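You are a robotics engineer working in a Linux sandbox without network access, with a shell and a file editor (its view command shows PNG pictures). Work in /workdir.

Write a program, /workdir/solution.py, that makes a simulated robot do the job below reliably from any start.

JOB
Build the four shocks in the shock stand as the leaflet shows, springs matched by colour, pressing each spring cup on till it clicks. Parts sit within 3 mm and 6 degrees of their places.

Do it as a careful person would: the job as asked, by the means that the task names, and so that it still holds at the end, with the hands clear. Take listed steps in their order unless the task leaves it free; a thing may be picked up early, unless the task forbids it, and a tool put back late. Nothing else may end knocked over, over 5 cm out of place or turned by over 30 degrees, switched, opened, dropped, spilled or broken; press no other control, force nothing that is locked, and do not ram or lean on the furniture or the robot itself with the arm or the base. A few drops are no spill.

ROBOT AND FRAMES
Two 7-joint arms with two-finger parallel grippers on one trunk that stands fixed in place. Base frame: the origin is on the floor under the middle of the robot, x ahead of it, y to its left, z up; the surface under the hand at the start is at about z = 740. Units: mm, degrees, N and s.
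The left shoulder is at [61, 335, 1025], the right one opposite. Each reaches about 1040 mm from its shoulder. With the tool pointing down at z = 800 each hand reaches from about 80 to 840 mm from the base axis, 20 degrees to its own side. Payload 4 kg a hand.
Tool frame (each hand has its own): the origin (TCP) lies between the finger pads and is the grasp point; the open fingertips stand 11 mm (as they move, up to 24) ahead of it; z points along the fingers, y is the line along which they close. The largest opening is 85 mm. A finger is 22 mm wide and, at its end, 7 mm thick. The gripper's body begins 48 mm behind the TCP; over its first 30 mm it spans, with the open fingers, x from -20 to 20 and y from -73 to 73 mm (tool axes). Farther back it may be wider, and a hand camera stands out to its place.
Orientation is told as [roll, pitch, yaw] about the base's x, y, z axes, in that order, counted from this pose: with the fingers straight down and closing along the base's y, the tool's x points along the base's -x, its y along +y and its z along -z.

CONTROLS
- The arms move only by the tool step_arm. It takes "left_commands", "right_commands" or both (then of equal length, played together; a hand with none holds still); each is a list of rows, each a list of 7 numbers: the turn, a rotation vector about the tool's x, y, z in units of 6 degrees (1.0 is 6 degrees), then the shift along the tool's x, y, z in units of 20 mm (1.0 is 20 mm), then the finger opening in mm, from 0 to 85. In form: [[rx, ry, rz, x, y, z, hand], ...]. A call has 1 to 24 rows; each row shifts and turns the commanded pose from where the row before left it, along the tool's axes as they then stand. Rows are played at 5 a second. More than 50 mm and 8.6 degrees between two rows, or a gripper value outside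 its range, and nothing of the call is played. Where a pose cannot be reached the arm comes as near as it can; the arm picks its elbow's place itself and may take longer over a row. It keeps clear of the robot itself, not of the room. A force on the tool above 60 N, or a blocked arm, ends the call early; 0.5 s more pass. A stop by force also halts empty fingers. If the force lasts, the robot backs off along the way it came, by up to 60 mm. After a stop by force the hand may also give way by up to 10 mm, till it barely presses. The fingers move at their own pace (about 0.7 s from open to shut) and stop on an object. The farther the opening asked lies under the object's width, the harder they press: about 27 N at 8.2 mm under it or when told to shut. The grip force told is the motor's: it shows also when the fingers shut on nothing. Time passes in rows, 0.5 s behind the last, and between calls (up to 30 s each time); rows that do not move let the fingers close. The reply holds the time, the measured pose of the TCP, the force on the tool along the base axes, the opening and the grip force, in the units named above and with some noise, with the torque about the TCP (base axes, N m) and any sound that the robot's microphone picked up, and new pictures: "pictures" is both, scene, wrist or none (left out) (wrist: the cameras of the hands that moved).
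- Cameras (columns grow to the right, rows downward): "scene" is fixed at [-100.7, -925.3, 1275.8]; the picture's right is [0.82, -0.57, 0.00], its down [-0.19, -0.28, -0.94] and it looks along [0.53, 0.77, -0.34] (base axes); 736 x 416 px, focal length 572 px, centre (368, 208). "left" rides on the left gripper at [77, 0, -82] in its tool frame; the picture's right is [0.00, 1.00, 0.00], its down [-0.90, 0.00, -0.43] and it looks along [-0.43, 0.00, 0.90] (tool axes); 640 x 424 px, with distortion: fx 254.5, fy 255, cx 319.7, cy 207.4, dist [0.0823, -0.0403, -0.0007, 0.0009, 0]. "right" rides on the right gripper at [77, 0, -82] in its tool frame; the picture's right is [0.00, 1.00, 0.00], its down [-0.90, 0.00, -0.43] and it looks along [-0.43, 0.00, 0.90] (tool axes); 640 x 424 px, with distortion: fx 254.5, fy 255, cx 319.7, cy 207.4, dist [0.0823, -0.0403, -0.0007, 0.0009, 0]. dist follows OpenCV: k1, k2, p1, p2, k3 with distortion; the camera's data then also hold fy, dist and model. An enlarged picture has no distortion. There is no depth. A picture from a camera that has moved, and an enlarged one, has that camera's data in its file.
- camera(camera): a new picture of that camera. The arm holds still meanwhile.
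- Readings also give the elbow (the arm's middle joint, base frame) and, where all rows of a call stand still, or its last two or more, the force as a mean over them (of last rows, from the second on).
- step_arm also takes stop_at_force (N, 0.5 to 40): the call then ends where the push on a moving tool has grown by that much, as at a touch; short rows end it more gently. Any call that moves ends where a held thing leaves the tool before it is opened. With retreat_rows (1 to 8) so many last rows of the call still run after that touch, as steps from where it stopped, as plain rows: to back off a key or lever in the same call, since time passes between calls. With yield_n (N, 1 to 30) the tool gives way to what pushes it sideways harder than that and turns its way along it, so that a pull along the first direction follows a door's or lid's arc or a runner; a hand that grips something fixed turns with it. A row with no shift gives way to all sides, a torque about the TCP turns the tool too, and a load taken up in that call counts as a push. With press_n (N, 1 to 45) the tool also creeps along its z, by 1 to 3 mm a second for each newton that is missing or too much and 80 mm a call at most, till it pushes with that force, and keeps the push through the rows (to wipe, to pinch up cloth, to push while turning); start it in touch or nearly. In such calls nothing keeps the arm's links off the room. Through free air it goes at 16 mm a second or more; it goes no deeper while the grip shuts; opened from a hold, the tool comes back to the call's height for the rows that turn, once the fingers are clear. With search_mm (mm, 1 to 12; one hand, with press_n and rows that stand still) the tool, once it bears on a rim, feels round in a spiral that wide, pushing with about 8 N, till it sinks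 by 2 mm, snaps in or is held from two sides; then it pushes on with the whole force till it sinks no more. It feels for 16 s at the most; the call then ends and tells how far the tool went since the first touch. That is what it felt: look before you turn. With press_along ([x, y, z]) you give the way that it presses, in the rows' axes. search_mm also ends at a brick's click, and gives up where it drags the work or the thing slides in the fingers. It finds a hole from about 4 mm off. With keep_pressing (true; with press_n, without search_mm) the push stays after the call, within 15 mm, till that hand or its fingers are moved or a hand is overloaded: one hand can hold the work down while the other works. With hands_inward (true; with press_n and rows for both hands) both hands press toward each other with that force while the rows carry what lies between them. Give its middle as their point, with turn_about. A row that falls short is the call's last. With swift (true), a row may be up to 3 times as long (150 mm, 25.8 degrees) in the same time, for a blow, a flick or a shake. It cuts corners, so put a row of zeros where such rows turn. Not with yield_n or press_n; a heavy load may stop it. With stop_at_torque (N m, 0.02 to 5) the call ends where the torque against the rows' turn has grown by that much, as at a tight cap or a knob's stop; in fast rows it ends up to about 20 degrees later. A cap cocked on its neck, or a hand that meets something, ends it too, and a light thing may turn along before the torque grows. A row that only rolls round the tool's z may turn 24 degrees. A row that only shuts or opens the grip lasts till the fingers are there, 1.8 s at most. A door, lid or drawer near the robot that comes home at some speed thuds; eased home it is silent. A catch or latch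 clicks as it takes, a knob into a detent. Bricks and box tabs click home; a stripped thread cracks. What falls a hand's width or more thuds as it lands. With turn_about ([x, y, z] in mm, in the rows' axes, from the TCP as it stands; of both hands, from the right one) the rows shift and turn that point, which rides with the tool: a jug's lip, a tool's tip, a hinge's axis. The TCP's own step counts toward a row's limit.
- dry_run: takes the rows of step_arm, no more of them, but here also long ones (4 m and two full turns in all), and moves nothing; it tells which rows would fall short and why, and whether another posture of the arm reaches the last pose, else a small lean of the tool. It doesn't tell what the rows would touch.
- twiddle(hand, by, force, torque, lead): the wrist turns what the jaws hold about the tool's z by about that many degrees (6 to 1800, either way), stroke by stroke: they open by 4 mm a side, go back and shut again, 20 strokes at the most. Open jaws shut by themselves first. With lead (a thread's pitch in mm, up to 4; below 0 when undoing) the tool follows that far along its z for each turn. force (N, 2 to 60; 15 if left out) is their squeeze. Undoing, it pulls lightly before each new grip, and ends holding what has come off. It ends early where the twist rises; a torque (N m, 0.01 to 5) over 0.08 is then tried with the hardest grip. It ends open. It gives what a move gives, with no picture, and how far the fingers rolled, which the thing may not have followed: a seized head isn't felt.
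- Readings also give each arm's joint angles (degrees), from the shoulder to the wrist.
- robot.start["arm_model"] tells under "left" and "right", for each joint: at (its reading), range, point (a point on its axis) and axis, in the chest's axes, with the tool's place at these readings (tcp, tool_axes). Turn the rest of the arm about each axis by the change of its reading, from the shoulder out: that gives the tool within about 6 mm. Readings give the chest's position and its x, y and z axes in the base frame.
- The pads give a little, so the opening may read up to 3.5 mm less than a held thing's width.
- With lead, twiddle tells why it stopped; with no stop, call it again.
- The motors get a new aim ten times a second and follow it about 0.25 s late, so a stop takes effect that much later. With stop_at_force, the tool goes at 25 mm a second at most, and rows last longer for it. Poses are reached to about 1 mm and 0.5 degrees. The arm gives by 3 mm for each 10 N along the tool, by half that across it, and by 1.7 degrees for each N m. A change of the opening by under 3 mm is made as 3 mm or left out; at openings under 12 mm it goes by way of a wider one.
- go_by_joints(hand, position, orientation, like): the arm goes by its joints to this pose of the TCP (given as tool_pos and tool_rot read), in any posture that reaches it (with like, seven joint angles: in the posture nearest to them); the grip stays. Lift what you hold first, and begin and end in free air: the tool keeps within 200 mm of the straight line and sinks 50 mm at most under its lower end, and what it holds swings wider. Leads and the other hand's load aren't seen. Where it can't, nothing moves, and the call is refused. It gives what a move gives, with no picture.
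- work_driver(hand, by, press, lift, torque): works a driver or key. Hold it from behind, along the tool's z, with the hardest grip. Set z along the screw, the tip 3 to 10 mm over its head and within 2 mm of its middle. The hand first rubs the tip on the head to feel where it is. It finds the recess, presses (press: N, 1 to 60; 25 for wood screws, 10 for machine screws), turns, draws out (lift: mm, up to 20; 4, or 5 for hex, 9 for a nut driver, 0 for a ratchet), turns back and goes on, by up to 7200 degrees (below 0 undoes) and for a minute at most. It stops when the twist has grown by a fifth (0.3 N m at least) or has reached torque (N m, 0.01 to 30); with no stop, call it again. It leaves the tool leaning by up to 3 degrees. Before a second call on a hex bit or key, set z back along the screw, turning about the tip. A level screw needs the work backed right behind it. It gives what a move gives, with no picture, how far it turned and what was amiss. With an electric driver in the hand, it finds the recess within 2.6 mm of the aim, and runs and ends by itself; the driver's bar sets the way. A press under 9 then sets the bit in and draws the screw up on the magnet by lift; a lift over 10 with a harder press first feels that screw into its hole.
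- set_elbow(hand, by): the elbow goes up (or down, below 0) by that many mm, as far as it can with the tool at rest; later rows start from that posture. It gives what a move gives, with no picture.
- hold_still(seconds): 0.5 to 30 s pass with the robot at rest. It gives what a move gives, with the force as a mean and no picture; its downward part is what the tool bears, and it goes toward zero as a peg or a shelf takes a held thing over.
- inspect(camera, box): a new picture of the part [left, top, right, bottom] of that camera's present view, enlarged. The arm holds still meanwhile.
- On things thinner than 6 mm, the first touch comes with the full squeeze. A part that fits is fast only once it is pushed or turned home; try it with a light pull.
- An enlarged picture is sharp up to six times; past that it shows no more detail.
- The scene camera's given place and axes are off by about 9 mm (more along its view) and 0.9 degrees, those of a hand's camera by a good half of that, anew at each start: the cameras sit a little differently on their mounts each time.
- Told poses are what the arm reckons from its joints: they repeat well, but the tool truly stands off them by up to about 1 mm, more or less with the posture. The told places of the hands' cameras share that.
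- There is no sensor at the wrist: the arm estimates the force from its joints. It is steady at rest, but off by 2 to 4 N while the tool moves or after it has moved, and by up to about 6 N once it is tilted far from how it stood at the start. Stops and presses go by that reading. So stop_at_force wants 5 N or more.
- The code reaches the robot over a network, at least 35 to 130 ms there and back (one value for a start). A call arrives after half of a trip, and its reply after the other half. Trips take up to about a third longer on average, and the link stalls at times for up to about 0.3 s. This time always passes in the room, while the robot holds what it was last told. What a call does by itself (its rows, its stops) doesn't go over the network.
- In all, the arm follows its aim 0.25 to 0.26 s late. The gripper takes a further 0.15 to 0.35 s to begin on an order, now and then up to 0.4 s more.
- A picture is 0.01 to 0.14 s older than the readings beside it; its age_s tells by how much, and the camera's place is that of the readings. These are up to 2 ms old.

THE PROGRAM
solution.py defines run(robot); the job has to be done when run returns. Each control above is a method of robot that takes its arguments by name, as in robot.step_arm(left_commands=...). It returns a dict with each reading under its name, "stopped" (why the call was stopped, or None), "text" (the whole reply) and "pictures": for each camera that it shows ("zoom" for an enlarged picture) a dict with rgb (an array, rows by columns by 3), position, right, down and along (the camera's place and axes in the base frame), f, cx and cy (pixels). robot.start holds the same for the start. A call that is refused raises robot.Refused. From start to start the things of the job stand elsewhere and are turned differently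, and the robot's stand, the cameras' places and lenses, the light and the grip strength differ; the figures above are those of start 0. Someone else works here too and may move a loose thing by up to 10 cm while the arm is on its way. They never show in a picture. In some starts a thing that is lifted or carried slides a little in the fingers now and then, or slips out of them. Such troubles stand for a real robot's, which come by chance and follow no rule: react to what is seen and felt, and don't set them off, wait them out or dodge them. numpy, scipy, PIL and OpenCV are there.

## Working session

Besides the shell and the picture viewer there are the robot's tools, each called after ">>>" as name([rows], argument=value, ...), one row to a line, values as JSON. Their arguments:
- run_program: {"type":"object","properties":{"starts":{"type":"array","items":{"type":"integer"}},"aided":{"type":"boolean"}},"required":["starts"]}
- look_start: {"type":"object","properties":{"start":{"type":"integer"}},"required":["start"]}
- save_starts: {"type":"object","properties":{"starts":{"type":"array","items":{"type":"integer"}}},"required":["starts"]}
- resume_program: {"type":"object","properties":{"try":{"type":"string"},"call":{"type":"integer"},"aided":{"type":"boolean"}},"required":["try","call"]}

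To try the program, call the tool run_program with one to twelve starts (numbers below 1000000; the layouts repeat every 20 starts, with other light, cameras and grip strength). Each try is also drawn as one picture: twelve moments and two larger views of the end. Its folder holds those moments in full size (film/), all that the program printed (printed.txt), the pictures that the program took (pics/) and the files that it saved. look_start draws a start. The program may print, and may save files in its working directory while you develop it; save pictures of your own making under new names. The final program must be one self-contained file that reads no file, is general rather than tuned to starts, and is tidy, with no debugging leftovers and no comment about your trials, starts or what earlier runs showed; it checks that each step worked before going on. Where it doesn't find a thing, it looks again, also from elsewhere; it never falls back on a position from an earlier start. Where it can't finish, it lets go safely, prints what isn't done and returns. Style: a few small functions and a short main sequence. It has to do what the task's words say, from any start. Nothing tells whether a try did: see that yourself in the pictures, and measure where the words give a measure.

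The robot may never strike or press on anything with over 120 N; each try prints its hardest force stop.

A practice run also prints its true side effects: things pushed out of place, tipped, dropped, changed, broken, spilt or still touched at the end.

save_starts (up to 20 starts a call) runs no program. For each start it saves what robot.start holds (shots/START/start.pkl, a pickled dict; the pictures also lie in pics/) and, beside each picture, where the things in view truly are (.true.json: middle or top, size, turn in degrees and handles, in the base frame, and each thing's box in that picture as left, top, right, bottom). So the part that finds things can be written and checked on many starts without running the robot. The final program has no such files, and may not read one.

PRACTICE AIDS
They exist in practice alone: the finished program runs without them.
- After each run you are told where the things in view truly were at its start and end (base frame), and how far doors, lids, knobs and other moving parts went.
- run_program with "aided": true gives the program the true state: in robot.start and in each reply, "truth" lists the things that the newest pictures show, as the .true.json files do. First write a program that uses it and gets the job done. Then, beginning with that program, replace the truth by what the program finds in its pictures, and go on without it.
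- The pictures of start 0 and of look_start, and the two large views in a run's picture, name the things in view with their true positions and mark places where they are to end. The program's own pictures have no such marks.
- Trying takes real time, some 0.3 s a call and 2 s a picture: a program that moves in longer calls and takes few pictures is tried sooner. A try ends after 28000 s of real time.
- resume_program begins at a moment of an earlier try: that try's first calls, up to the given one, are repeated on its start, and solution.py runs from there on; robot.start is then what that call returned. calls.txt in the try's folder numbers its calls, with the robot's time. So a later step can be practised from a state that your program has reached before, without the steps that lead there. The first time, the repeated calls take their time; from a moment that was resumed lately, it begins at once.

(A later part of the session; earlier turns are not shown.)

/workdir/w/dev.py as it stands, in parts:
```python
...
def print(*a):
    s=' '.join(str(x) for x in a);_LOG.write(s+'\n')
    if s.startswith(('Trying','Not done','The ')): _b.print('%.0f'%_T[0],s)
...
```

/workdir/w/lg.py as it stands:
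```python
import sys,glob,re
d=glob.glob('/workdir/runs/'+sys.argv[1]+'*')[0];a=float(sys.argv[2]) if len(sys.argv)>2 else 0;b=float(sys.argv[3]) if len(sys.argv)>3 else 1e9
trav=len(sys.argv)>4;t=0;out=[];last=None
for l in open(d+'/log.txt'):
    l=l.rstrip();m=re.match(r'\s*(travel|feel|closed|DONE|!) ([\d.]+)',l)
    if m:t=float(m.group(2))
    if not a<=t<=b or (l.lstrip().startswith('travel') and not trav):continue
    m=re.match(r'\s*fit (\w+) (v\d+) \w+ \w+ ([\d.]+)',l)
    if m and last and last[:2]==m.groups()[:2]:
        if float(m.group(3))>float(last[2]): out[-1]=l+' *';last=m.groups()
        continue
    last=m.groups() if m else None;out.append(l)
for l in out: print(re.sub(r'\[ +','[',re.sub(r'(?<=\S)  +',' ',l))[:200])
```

>>> run_program(starts=[112,133,139,149,160,163,165,167,171,177], aided=true)

```text
start 112: the program ran to its end; ended at 1022 s after 525 calls; force stops 0; side effects: none; picture: runs/014_start112/film.png
truly, at the start (base frame, mm): shock stand middle [445.0, 128.0, 757.0], turned 170.0 degrees; short shock absorber middle [465.0, 462.0, 764.0], turned 76.0 degrees; long shock absorber middle [463.0, 415.0, 764.0], turned 76.0 degrees; long shock absorber middle [452.0, 371.0, 764.0], turned 76.0 degrees; short shock absorber middle [433.0, 328.0, 764.0], turned 76.0 degrees; long coil spring middle [508.0, 20.0, 752.0], turned -1.0 degrees; short coil spring middle [506.0, -102.0, 773.0], turned -96.0 degrees; short coil spring middle [527.0, -145.0, 773.0], turned -76.0 degrees; long coil spring middle [571.0, -210.0, 752.0], turned 80.0 degrees; spring cup middle [422.0, -19.0, 750.0], turned -177.0 degrees; spring cup middle [446.0, -96.0, 752.0], turned -96.0 degrees; spring cup middle [442.0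, -141.0, 752.0], turned -96.0 degrees; spring cup middle [437.0, -187.0, 752.0], turned -96.0 degrees; peg board middle [474.0, -121.0, 751.0], turned -96.0 degrees; leaflet middle [698.0, 184.0, 873.0], turned -98.0 degrees; notched board middle [459.0, 393.0, 752.0], turned -104.0 degrees
truly, at the end (base frame, mm): shock stand middle [445.0, 128.0, 757.0], turned 170.0 degrees; short shock absorber middle [467.0, 124.0, 806.0], turned -22.0 degrees; long shock absorber middle [380.0, 139.0, 815.0], turned 6.0 degrees; long shock absorber middle [424.0, 131.0, 815.0], turned -4.0 degrees; short shock absorber middle [511.0, 116.0, 806.0], turned -11.0 degrees; long coil spring middle [380.0, 139.0, 820.0], turned 4.0 degrees; short coil spring middle [467.0, 124.0, 811.0], turned -130.0 degrees; short coil spring middle [511.0, 116.0, 811.0], turned -137.0 degrees; long coil spring middle [424.0, 131.0, 820.0], turned -174.0 degrees; spring cup middle [380.0, 139.0, 860.0], turned -166.0 degrees; spring cup middle [511.0, 116.0, 842.0], turned 164.0 degrees; spring cup middle [467.0, 124.0, 842.0], turned -123.0 degrees; spring cup middle [424.0, 131.0, 860.0], turned -132.0 degrees; notched board middle [459.0, 392.0, 752.0], turned -104.0 degrees; sensor plug middle [584.0, 635.0, 746.0], turned 90.0 degrees; peg board middle [474.0, -121.0, 751.0], turned -96.0 degrees

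start 133: the program ran to its end; ended at 1079 s after 526 calls; force stops 0; side effects: none; picture: runs/014_start133/film.png
truly, at the start (base frame, mm): shock stand middle [426.0, -2.0, 757.0], turned 55.0 degrees; short shock absorber middle [490.0, 381.0, 764.0], turned 88.0 degrees; long shock absorber middle [497.0, 334.0, 764.0], turned 88.0 degrees; long shock absorber middle [495.0, 289.0, 764.0], turned 88.0 degrees; short shock absorber middle [484.0, 243.0, 764.0], turned 88.0 degrees; long coil spring middle [500.0, -151.0, 782.0], turned -90.0 degrees; short coil spring middle [500.0, -197.0, 773.0], turned -90.0 degrees; short coil spring middle [500.0, -243.0, 773.0], turned -90.0 degrees; long coil spring middle [574.0, -282.0, 752.0], turned -89.0 degrees; spring cup middle [398.0, -180.0, 748.0], turned -156.0 degrees; spring cup middle [440.0, -197.0, 752.0], turned -90.0 degrees; spring cup middle [456.0, -245.0, 752.0], turned 4.0 degrees; spring cup middle [440.0, -289.0, 752.0], turned -90.0 degrees; peg board middle [470.0, -220.0, 751.0], turned -90.0 degrees; leaflet middle [706.0, 43.0, 873.0], turned -91.0 degrees; notched board middle [497.0, 311.0, 752.0], turned -92.0 degrees
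truly, at the end (base frame, mm): shock stand middle [426.0, -2.0, 757.0], turned 55.0 degrees; short shock absorber middle [389.0, -55.0, 806.0], turned 55.0 degrees; long shock absorber middle [439.0, 17.0, 815.0], turned 50.0 degrees; long shock absorber middle [464.0, 52.0, 815.0], turned 50.0 degrees; short shock absorber middle [414.0, -19.0, 806.0], turned -125.0 degrees; long coil spring middle [439.0, 17.0, 820.0], turned -69.0 degrees; short coil spring middle [414.0, -19.0, 811.0], turned -88.0 degrees; short coil spring middle [389.0, -55.0, 811.0], turned -82.0 degrees; long coil spring middle [465.0, 52.0, 820.0], turned -14.0 degrees; spring cup middle [414.0, -19.0, 842.0], turned -82.0 degrees; spring cup middle [389.0, -55.0, 842.0], turned 7.0 degrees; spring cup middle [464.0, 52.0, 860.0], turned 88.0 degrees; spring cup middle [439.0, 17.0, 860.0], turned -86.0 degrees; notched board middle [497.0, 311.0, 752.0], turned -92.0 degrees; peg board middle [471.0, -226.0, 751.0], turned -89.0 degrees; sensor plug middle [584.0, 535.0, 746.0], turned 90.0 degrees

start 139: the program ran to its end; ended at 1025 s after 512 calls; force stops 0; side effects: none; picture: runs/014_start139/film.png
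truly, at the start (base frame, mm): shock stand middle [456.0, 46.0, 757.0], turned -41.0 degrees; short shock absorber middle [458.0, 354.0, 764.0], turned 76.0 degrees; long shock absorber middle [456.0, 308.0, 764.0], turned 76.0 degrees; long shock absorber middle [445.0, 263.0, 764.0], turned 76.0 degrees; short shock absorber middle [426.0, 220.0, 764.0], turned 76.0 degrees; long coil spring middle [530.0, -82.0, 752.0], turned -15.0 degrees; short coil spring middle [500.0, -199.0, 773.0], turned -93.0 degrees; short coil spring middle [498.0, -245.0, 773.0], turned -93.0 degrees; long coil spring middle [519.0, -292.0, 782.0], turned 45.0 degrees; spring cup middle [442.0, -151.0, 752.0], turned -93.0 degrees; spring cup middle [440.0, -197.0, 752.0], turned -93.0 degrees; spring cup middle [438.0, -243.0, 752.0], turned -93.0 degrees; spring cup middle [436.0, -288.0, 752.0], turned -93.0 degrees; peg board middle [469.0, -221.0, 751.0], turned -93.0 degrees; notched board middle [451.0, 285.0, 752.0], turned -104.0 degrees; leaflet middle [719.0, 15.0, 873.0], turned -84.0 degrees
truly, at the end (base frame, mm): shock stand middle [456.0, 46.0, 757.0], turned -41.0 degrees; short shock absorber middle [406.0, 91.0, 806.0], turned -40.0 degrees; long shock absorber middle [472.0, 32.0, 815.0], turned -45.0 degrees; long shock absorber middle [506.0, 3.0, 815.0], turned -42.0 degrees; short shock absorber middle [439.0, 61.0, 806.0], turned -43.0 degrees; long coil spring middle [506.0, 3.0, 820.0], turned 66.0 degrees; short coil spring middle [439.0, 61.0, 811.0], turned -31.0 degrees; short coil spring middle [406.0, 91.0, 811.0], turned -70.0 degrees; long coil spring middle [472.0, 32.0, 820.0], turned 122.0 degrees; spring cup middle [506.0, 3.0, 860.0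], turned -104.0 degrees; spring cup middle [406.0, 91.0, 842.0], turned -36.0 degrees; spring cup middle [439.0, 61.0, 842.0], turned -36.0 degrees; spring cup middle [472.0, 32.0, 860.0], turned -58.0 degrees; notched board middle [451.0, 285.0, 752.0], turned -104.0 degrees; peg board middle [470.0, -221.0, 751.0], turned -93.0 degrees; sensor plug middle [585.0, 535.0, 746.0], turned 90.0 degrees

start 149: the program ran to its end; ended at 1066 s after 527 calls; force stops 0; side effects: none; picture: runs/014_start149/film.png
truly, at the start (base frame, mm): shock stand middle [430.0, 27.0, 757.0], turned 152.0 degrees; short shock absorber middle [480.0, 365.0, 764.0], turned 92.0 degrees; long shock absorber middle [490.0, 320.0, 764.0], turned 92.0 degrees; long shock absorber middle [491.0, 274.0, 764.0], turned 92.0 degrees; short shock absorber middle [484.0, 227.0, 764.0], turned 92.0 degrees; long coil spring middle [521.0, -84.0, 752.0], turned -179.0 degrees; short coil spring middle [512.0, -176.0, 773.0], turned -50.0 degrees; short coil spring middle [500.0, -243.0, 773.0], turned -90.0 degrees; long coil spring middle [500.0, -289.0, 782.0], turned -90.0 degrees; spring cup middle [400.0, -150.0, 750.0], turned 37.0 degrees; spring cup middle [440.0, -197.0, 752.0], turned -90.0 degrees; spring cup middle [440.0, -243.0, 752.0], turned -90.0 degrees; spring cup middle [440.0, -289.0, 752.0], turned -90.0 degrees; peg board middle [470.0, -220.0, 751.0], turned -90.0 degrees; leaflet middle [721.0, 111.0, 873.0], turned -96.0 degrees; notched board middle [492.0, 297.0, 752.0], turned -88.0 degrees
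truly, at the end (base frame, mm): shock stand middle [430.0, 27.0, 757.0], turned 152.0 degrees; short shock absorber middle [488.0, -4.0, 806.0], turned -29.0 degrees; long shock absorber middle [411.0, 36.0, 815.0], turned -27.0 degrees; long shock absorber middle [372.0, 58.0, 815.0], turned -31.0 degrees; short shock absorber middle [450.0, 16.0, 806.0], turned -29.0 degrees; long coil spring middle [410.0, 37.0, 820.0], turned 46.0 degrees; short coil spring middle [488.0, -4.0, 811.0], turned 7.0 degrees; short coil spring middle [451.0, 16.0, 811.0], turned -41.0 degrees; long coil spring middle [372.0, 57.0, 820.0], turned -8.0 degrees; spring cup middle [372.0, 58.0, 860.0], turned -21.0 degrees; spring cup middle [411.0, 36.0, 860.0], turned 33.0 degrees; spring cup middle [488.0, -4.0, 842.0], turned -18.0 degrees; spring cup middle [450.0, 16.0, 842.0], turned -32.0 degrees; notched board middle [492.0, 296.0, 752.0], turned -88.0 degrees; peg board middle [470.0, -220.0, 751.0], turned -90.0 degrees; sensor plug middle [584.0, 535.0, 746.0], turned 90.0 degrees

start 160: the program ran to its end; ended at 1340 s after 579 calls; force stops 0; side effects: none; picture: runs/014_start160/film.png
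truly, at the start (base frame, mm): shock stand middle [528.0, -6.0, 757.0], turned -146.0 degrees; short shock absorber middle [543.0, 374.0, 764.0], turned 94.0 degrees; long shock absorber middle [555.0, 329.0, 764.0], turned 94.0 degrees; long shock absorber middle [558.0, 283.0, 764.0], turned 94.0 degrees; short shock absorber middle [552.0, 237.0, 764.0], turned 94.0 degrees; long coil spring middle [553.0, -121.0, 782.0], turned -78.0 degrees; short coil spring middle [567.0, -175.0, 773.0], turned -106.0 degrees; short coil spring middle [546.0, -234.0, 773.0], turned -88.0 degrees; long coil spring middle [547.0, -280.0, 782.0], turned -88.0 degrees; spring cup middle [483.0, -143.0, 752.0], turned -88.0 degrees; spring cup middle [484.0, -189.0, 752.0], turned -88.0 degrees; spring cup middle [459.0, -229.0, 752.0], turned -176.0 degrees; spring cup middle [487.0, -281.0, 752.0], turned -88.0 degrees; peg board middle [515.0, -211.0, 751.0], turned -88.0 degrees; notched board middle [558.0, 306.0, 752.0], turned -86.0 degrees; leaflet middle [769.0, 60.0, 873.0], turned -89.0 degrees
truly, at the end (base frame, mm): shock stand middle [528.0, -6.0, 757.0], turned -146.0 degrees; short shock absorber middle [547.0, 7.0, 806.0], turned 37.0 degrees; long shock absorber middle [511.0, -18.0, 815.0], turned 36.0 degrees; long shock absorber middle [474.0, -43.0, 815.0], turned 31.0 degrees; short shock absorber middle [583.0, 32.0, 806.0], turned -142.0 degrees; long coil spring middle [511.0, -18.0, 820.0], turned -72.0 degrees; short coil spring middle [584.0, 32.0, 811.0], turned -112.0 degrees; short coil spring middle [547.0, 6.0, 811.0], turned -98.0 degrees; long coil spring middle [475.0, -42.0, 820.0], turned -60.0 degrees; spring cup middle [474.0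, -43.0, 860.0], turned -151.0 degrees; spring cup middle [583.0, 32.0, 842.0], turned -78.0 degrees; spring cup middle [547.0, 7.0, 842.0], turned 129.0 degrees; spring cup middle [511.0, -18.0, 860.0], turned -96.0 degrees; notched board middle [558.0, 304.0, 752.0], turned -87.0 degrees; peg board middle [515.0, -211.0, 751.0], turned -88.0 degrees; sensor plug middle [635.0, 535.0, 746.0], turned 90.0 degrees
178 Trying again: the fingers did not close on the shock.
220 Trying again: the fingers met something beside the shock.

start 163: the program ran to its end; ended at 1010 s after 512 calls; force stops 0; side effects: none; picture: runs/014_start163/film.png
truly, at the start (base frame, mm): shock stand middle [534.0, -8.0, 757.0], turned -58.0 degrees; short shock absorber middle [547.0, 322.0, 764.0], turned 87.0 degrees; long shock absorber middle [554.0, 276.0, 764.0], turned 87.0 degrees; long shock absorber middle [552.0, 230.0, 764.0], turned 87.0 degrees; short shock absorber middle [541.0, 184.0, 764.0], turned 87.0 degrees; long coil spring middle [565.0, -199.0, 782.0], turned -100.0 degrees; short coil spring middle [557.0, -244.0, 773.0], turned -100.0 degrees; short coil spring middle [549.0, -290.0, 773.0], turned -100.0 degrees; long coil spring middle [614.0, -346.0, 752.0], turned 83.0 degrees; spring cup middle [479.0, -167.0, 752.0], turned 23.0 degrees; spring cup middle [498.0, -234.0, 752.0], turned -100.0 degrees; spring cup middle [490.0, -280.0, 752.0], turned -100.0 degrees; spring cup middle [482.0, -325.0, 752.0], turned -100.0 degrees; peg board middle [524.0, -262.0, 751.0], turned -100.0 degrees; notched board middle [554.0, 253.0, 752.0], turned -93.0 degrees; leaflet middle [768.0, 29.0, 873.0], turned -90.0 degrees
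truly, at the end (base frame, mm): shock stand middle [534.0, -8.0, 757.0], turned -58.0 degrees; short shock absorber middle [499.0, 48.0, 806.0], turned -67.0 degrees; long shock absorber middle [546.0, -26.0, 815.0], turned -62.0 degrees; long shock absorber middle [569.0, -64.0, 815.0], turned -68.0 degrees; short shock absorber middle [522.0, 11.0, 806.0], turned -62.0 degrees; long coil spring middle [546.0, -26.0, 820.0], turned -41.0 degrees; short coil spring middle [500.0, 49.0, 811.0], turned -63.0 degrees; short coil spring middle [523.0, 12.0, 811.0], turned -39.0 degrees; long coil spring middle [569.0, -64.0, 820.0], turned 179.0 degrees; spring cup middle [569.0, -64.0, 860.0], turned 92.0 degrees; spring cup middle [499.0, 48.0, 842.0], turned -54.0 degrees; spring cup middle [522.0, 11.0, 842.0], turned -50.0 degrees; spring cup middle [546.0, -26.0, 860.0], turned -73.0 degrees; peg board middle [524.0, -262.0, 751.0], turned -100.0 degrees; notched board middle [554.0, 253.0, 752.0], turned -93.0 degrees; sensor plug middle [634.0, 485.0, 746.0], turned 90.0 degrees

start 165: the program ran to its end; ended at 1124 s after 519 calls; force stops 0; side effects: none; picture: runs/014_start165/film.png
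truly, at the start (base frame, mm): shock stand middle [552.0, -85.0, 757.0], turned 22.0 degrees; short shock absorber middle [525.0, 318.0, 764.0], turned 97.0 degrees; long shock absorber middle [540.0, 273.0, 764.0], turned 97.0 degrees; long shock absorber middle [546.0, 228.0, 764.0], turned 97.0 degrees; short shock absorber middle [543.0, 181.0, 764.0], turned 97.0 degrees; long coil spring middle [550.0, -201.0, 782.0], turned -90.0 degrees; short coil spring middle [550.0, -247.0, 773.0], turned -90.0 degrees; short coil spring middle [550.0, -293.0, 773.0], turned -90.0 degrees; long coil spring middle [550.0, -339.0, 782.0], turned -90.0 degrees; spring cup middle [506.0, -184.0, 752.0], turned -99.0 degrees; spring cup middle [490.0, -247.0, 752.0], turned -90.0 degrees; spring cup middle [490.0, -293.0, 752.0], turned -90.0 degrees; spring cup middle [490.0, -339.0, 752.0], turned -90.0 degrees; peg board middle [520.0, -270.0, 751.0], turned -90.0 degrees; notched board middle [544.0, 251.0, 752.0], turned -83.0 degrees; leaflet middle [783.0, -10.0, 873.0], turned -94.0 degrees
truly, at the end (base frame, mm): shock stand middle [552.0, -85.0, 757.0], turned 22.0 degrees; short shock absorber middle [531.0, -93.0, 806.0], turned 23.0 degrees; long shock absorber middle [613.0, -60.0, 815.0], turned 24.0 degrees; long shock absorber middle [573.0, -77.0, 815.0], turned 24.0 degrees; short shock absorber middle [491.0, -109.0, 806.0], turned 21.0 degrees; long coil spring middle [612.0, -60.0, 820.0], turned -83.0 degrees; short coil spring middle [531.0, -94.0, 811.0], turned -113.0 degrees; short coil spring middle [491.0, -110.0, 811.0], turned -101.0 degrees; long coil spring middle [573.0, -77.0, 820.0], turned -71.0 degrees; spring cup middle [491.0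, -109.0, 842.0], turned -88.0 degrees; spring cup middle [531.0, -93.0, 842.0], turned -93.0 degrees; spring cup middle [573.0, -77.0, 860.0], turned -90.0 degrees; spring cup middle [613.0, -60.0, 860.0], turned -114.0 degrees; peg board middle [520.0, -269.0, 751.0], turned -90.0 degrees; notched board middle [544.0, 251.0, 752.0], turned -83.0 degrees; sensor plug middle [634.0, 485.0, 746.0], turned 90.0 degrees

start 167: the program ran to its end; ended at 1221 s after 545 calls; force stops 0; side effects: none; picture: runs/014_start167/film.png
truly, at the start (base frame, mm): shock stand middle [458.0, -45.0, 757.0], turned 66.0 degrees; short shock absorber middle [388.0, 306.0, 764.0], turned 87.0 degrees; long shock absorber middle [394.0, 259.0, 764.0], turned 87.0 degrees; long shock absorber middle [392.0, 213.0, 764.0], turned 87.0 degrees; short shock absorber middle [380.0, 168.0, 764.0], turned 87.0 degrees; long coil spring middle [501.0, -139.0, 752.0], turned -26.0 degrees; short coil spring middle [454.0, -246.0, 773.0], turned -93.0 degrees; short coil spring middle [451.0, -292.0, 773.0], turned -93.0 degrees; long coil spring middle [449.0, -338.0, 782.0], turned -93.0 degrees; spring cup middle [397.0, -197.0, 752.0], turned -93.0 degrees; spring cup middle [373.0, -236.0, 752.0], turned -93.0 degrees; spring cup middle [391.0, -288.0, 752.0], turned -93.0 degrees; spring cup middle [389.0, -334.0, 752.0], turned -93.0 degrees; peg board middle [423.0, -267.0, 751.0], turned -93.0 degrees; leaflet middle [682.0, 25.0, 873.0], turned -98.0 degrees; notched board middle [394.0, 236.0, 752.0], turned -93.0 degrees
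truly, at the end (base frame, mm): shock stand middle [458.0, -45.0, 757.0], turned 66.0 degrees; short shock absorber middle [432.0, -105.0, 806.0], turned -114.0 degrees; long shock absorber middle [467.0, -25.0, 815.0], turned 67.0 degrees; long shock absorber middle [486.0, 15.0, 815.0], turned 67.0 degrees; short shock absorber middle [450.0, -65.0, 806.0], turned -114.0 degrees; long coil spring middle [467.0, -26.0, 820.0], turned -11.0 degrees; short coil spring middle [450.0, -65.0, 811.0], turned -69.0 degrees; short coil spring middle [432.0, -105.0, 811.0], turned -76.0 degrees; long coil spring middle [486.0, 15.0, 820.0], turned -56.0 degrees; spring cup middle [467.0, -25.0, 860.0], turned -149.0 degrees; spring cup middle [432.0, -105.0, 842.0], turned -49.0 degrees; spring cup middle [450.0, -65.0, 842.0], turned -77.0 degrees; spring cup middle [486.0, 15.0, 860.0], turned -99.0 degrees; sensor plug middle [534.0, 485.0, 746.0], turned 90.0 degrees; peg board middle [422.0, -267.0, 751.0], turned -93.0 degrees; sensor plug middle [534.0, 527.0, 746.0], turned 90.0 degrees

start 171: the program ran to its end; ended at 1059 s after 524 calls; force stops 0; side effects: none; picture: runs/014_start171/film.png
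truly, at the start (base frame, mm): shock stand middle [381.0, -6.0, 757.0], turned 17.0 degrees; short shock absorber middle [403.0, 313.0, 764.0], turned 92.0 degrees; long shock absorber middle [414.0, 267.0, 764.0], turned 92.0 degrees; long shock absorber middle [416.0, 221.0, 764.0], turned 92.0 degrees; short shock absorber middle [409.0, 175.0, 764.0], turned 92.0 degrees; long coil spring middle [446.0, -137.0, 752.0], turned 175.0 degrees; short coil spring middle [456.0, -254.0, 773.0], turned -95.0 degrees; short coil spring middle [453.0, -300.0, 773.0], turned -95.0 degrees; long coil spring middle [524.0, -334.0, 752.0], turned -90.0 degrees; spring cup middle [400.0, -203.0, 752.0], turned -95.0 degrees; spring cup middle [397.0, -249.0, 752.0], turned -95.0 degrees; spring cup middle [393.0, -295.0, 752.0], turned -95.0 degrees; spring cup middle [389.0, -341.0, 752.0], turned -95.0 degrees; leaflet middle [681.0, 8.0, 873.0], turned -108.0 degrees; notched board middle [416.0, 244.0, 752.0], turned -88.0 degrees; peg board middle [425.0, -275.0, 751.0], turned -95.0 degrees
truly, at the end (base frame, mm): shock stand middle [381.0, -6.0, 757.0], turned 17.0 degrees; short shock absorber middle [318.0, -25.0, 806.0], turned 17.0 degrees; long shock absorber middle [444.0, 13.0, 815.0], turned 19.0 degrees; long shock absorber middle [401.0, 0.0, 815.0], turned 17.0 degrees; short shock absorber middle [360.0, -12.0, 806.0], turned 16.0 degrees; long coil spring middle [444.0, 12.0, 820.0], turned -118.0 degrees; short coil spring middle [318.0, -25.0, 811.0], turned -92.0 degrees; short coil spring middle [360.0, -13.0, 811.0], turned -79.0 degrees; long coil spring middle [401.0, 0.0, 820.0], turned -74.0 degrees; spring cup middle [401.0, 0.0, 860.0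], turned -99.0 degrees; spring cup middle [444.0, 13.0, 860.0], turned -65.0 degrees; spring cup middle [318.0, -25.0, 842.0], turned -100.0 degrees; spring cup middle [360.0, -12.0, 842.0], turned -110.0 degrees; sensor plug middle [534.0, 485.0, 746.0], turned 90.0 degrees; peg board middle [425.0, -275.0, 751.0], turned -95.0 degrees; sensor plug middle [534.0, 527.0, 746.0], turned 90.0 degrees

start 177: the program ran to its end; ended at 1045 s after 514 calls; force stops 0; side effects: none; picture: runs/014_start177/film.png
truly, at the start (base frame, mm): shock stand middle [458.0, 95.0, 757.0], turned -103.0 degrees; short shock absorber middle [399.0, 412.0, 764.0], turned 77.0 degrees; long shock absorber middle [397.0, 366.0, 764.0], turned 77.0 degrees; long shock absorber middle [387.0, 321.0, 764.0], turned 77.0 degrees; short shock absorber middle [368.0, 278.0, 764.0], turned 77.0 degrees; long coil spring middle [481.0, -72.0, 782.0], turned -175.0 degrees; short coil spring middle [468.0, -138.0, 773.0], turned -109.0 degrees; short coil spring middle [453.0, -182.0, 773.0], turned -109.0 degrees; long coil spring middle [436.0, -292.0, 752.0], turned -19.0 degrees; spring cup middle [427.0, -75.0, 752.0], turned -109.0 degrees; spring cup middle [412.0, -119.0, 752.0], turned -109.0 degrees; spring cup middle [414.0, -166.0, 752.0], turned 116.0 degrees; spring cup middle [382.0, -206.0, 752.0], turned -109.0 degrees; leaflet middle [670.0, 131.0, 873.0], turned -84.0 degrees; notched board middle [393.0, 343.0, 752.0], turned -103.0 degrees; peg board middle [432.0, -150.0, 751.0], turned -109.0 degrees
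truly, at the end (base frame, mm): shock stand middle [458.0, 95.0, 757.0], turned -103.0 degrees; short shock absorber middle [463.0, 117.0, 806.0], turned 78.0 degrees; long shock absorber middle [443.0, 31.0, 815.0], turned -101.0 degrees; long shock absorber middle [452.0, 73.0, 815.0], turned -98.0 degrees; short shock absorber middle [473.0, 159.0, 806.0], turned 77.0 degrees; long coil spring middle [443.0, 31.0, 820.0], turned -157.0 degrees; short coil spring middle [473.0, 159.0, 811.0], turned -90.0 degrees; short coil spring middle [463.0, 117.0, 811.0], turned -88.0 degrees; long coil spring middle [452.0, 73.0, 820.0], turned -58.0 degrees; spring cup middle [463.0, 117.0, 842.0], turned -80.0 degrees; spring cup middle [473.0, 159.0, 842.0], turned -144.0 degrees; spring cup middle [452.0, 73.0, 860.0], turned -173.0 degrees; spring cup middle [443.0, 31.0, 860.0], turned -76.0 degrees; notched board middle [393.0, 343.0, 752.0], turned -103.0 degrees; sensor plug middle [534.0, 585.0, 746.0], turned 90.0 degrees; sensor plug middle [534.0, 627.0, 746.0], turned 90.0 degrees
```

```bash
cd /workdir/w; python3 lg.py 014_start160 100 290 | cut -c1-200 | grep -v "^ *feel.*F -\?[0-2]\.[0-9]$"; cat > catch.py <<'E'
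import sys,glob,re
import numpy as np
for d in sorted(glob.glob('/workdir/runs/'+sys.argv[1]+'*')):
    out=[];kind='';prev='';T=[]
    for l in open(d+'/log.txt'):
        m=re.match(r'\s*fit (\w+) v\d+ (\w+) \w+ ([\d.]+)',l)
        if m and m.group(2)!='stand': stage=m.group(1);kind=m.group(2)
        m=re.match(r'\s*feel ([\d.]+) (\w+) goal \[(.*?)\] off \[(.*?)\]',l)
        if m and prev.lstrip().startswith('!') and 'force on the tool' in prev:
            off=np.array(m.group(4).split(),float)
            if np.linalg.norm(off)>4.5 and not(kind=='cup' and stage=='is_seated'): out.append('%s:%s/%s %.0f'%(m.group(1)[:-2],stage[:4],kind,np.linalg.norm(off)))
        prev=l
    print(d[-3:],*out)
E
python3 catch.py 014
```

```text
  scan [480. -265.9 755. ] 160 v14 cpu 19.1
      cup dark 0.99 at [459.2 -228.9 751.6] ax [0 0 100] err [0.2 0.1 -0.4] tilt 0/0
      cup dark 0.98 at [485.1 -189.2 752.1] ax [0 0 100] err [1.1 -0.2 0.1] tilt 0/0
      cup dark 0.98 at [483.9 -143.1 751.9] ax [0 0 100] err [0.9 -0.1 -0.1] tilt 0/0
      cup dark 0.96 at [487.8 -281.3 750.8] ax [0 0 100] err [0.8 -0.3 -1.2] tilt 0/0
      spring blue 0.94 at [546.5 -233.5 772.9] ax [0 0 100] err [0.5 0.5 -0.1] tilt 0/0
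      spring blue 0.92 at [568.2 -175.1 772.8] ax [0 0 100] err [1.2 -0.1 -0.2] tilt 0/0
      spring orange 0.88 at [547.5 -279.6 781.6] ax [0 0 100] err [0.5 0.4 -0.4] tilt 0/0
      spring orange 0.48 at [554.1 -96.1 754.8] ax [5 -98 18] err [1.1 24.9 -27.2] tilt 80/0
  scan [552.7 236.1 755. ] 85 v16 cpu 21.0
      shock blue 0.66 at [552.9 236.5 762.6] ax [100 6 0] err [0.9 -0.5 -1.4] tilt 90/90
      shock orange 0.75 at [559. 283. 762.9] ax [100 7 0] err [1. -0. -1.1] tilt 90/90
      cup dark 0.54 at [602. 335.5 750.1] ax [-23 -23 94] err [119. 478.5 -1.9] tilt 19/0
      spring orange 0.51 at [516.2 355. 758.2] ax [7 100 6] err [-36.8 476. -23.8] tilt 87/0
      spring orange 0.43 at [589.4 223.2 760.5] ax [-99 -7 15] err [36.4 344.2 -21.5] tilt 81/0
  pick left shock blue 0.66 at [552.9 236.5 762.6] ax [100 6 0] heldax [91. 0. 41.] yaw -176 cpu 0.1
    fit pick v18 shock blue 0.87 at [552.6 236.5 761.8] ax [100 7 3] moved [-0.2 -0. -0.9] 1.9 err [0.6 -0.5 -2.2] tilt 88/90
Trying again: the fingers did not close on the shock.
  scan [533.5 235.8 755. ] 85 v19 cpu 19.4
      shock blue 0.70 at [552.6 236.7 762.2] ax [100 6 0] err [0.6 -0.3 -1.8] tilt 90/90
      shock orange 0.81 at [558.6 283. 762.7] ax [100 7 0] err [0.6 -0. -1.3] tilt 90/90
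      cup dark 0.55 at [602.7 335. 750.3] ax [100 5 0] err [119.7 478. -1.7] tilt 90/0
      spring orange 0.43 at [585.5 222.9 758.6] ax [-99 -6 -10] err [32.5 343.9 -23.4] tilt 96/0
  pick left shock blue 0.70 at [552.6 236.7 762.2] ax [100 6 0] heldax [100. 0. 0.] yaw -176 cpu 0.1
    feel 214.3 left goal [510.7 234. 827. ] off [-0.8 -0.2 -0.5] F 3.4
    fit pick v21 shock blue 0.90 at [551.9 236.3 761.8] ax [100 6 1] moved [-0.7 -0.4 -0.4] 0.5 err [-0.1 -0.7 -2.2] tilt 90/90
     ! 219.5 left [509.7 234.4 780.9] F 4.3 w 36.8 stopped in row 9 (left hand): the force on the tool changed by as much as was asked; the commanded pose now lies on the row's line, as far along as t
    feel 219.5 left goal [510. 233.7 776.5] off [-0.3 0.7 4.4] F 4.3
Trying again: the fingers met something beside the shock.
  scan [509.7 234.4 755. ] 85 v22 cpu 21.8
      shock blue 0.65 at [552.6 236. 763. ] ax [100 7 0] err [0.6 -0. -1. ] tilt 90/90
      shock orange 0.73 at [558.3 282.2 763.6] ax [100 7 0] err [0.3 -0.8 -0.4] tilt 90/90
      cup dark 0.47 at [601.5 335.2 750.1] ax [0 0 100] err [118.5 478.2 -1.9] tilt 0/0
      spring orange 0.43 at [585.1 222.9 757.9] ax [-100 -6 8] err [32.1 343.9 -24.1] tilt 86/0
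  pick left shock blue 0.65 at [552.6 236. 763. ] ax [100 7 0] heldax [96. 0. -28.] yaw -176 cpu 0.2
    feel 258.9 left goal [550.3 235.8 829.9] off [0.4 -0.3 0.4] F 3.4
    fit pick v24 shock blue 0.85 at [551.8 235.9 762.7] ax [100 7 1] moved [-0.7 -0.1 -0.3] 0.4 err [-0.2 -0.1 -1.3] tilt 90/90
    feel 264.2 left goal [549.6 235.8 779.6] off [-0.6 -0.1 0.1] F 3.2
  closed 266.5 left 19.6 F 2.5 grip 34.3
  handover shock blue 0.85 at [430. 0. 965.] ax [0 -57 82] heldax [0. 0. -100.] cpu 0.3
    fit measure_held v25 shock blue 0.93 at [429.9 -0.1 963.7] ax [-1 -58 81] moved [-0.4 0.2 -0.3] 0.4 err [-1.1 -1.1 -0.3] tilt 36/36
  closed 289.7 right 8.8 F 0.3 grip 33.9
112
133
139
149
160
163
165
167
171
177
```

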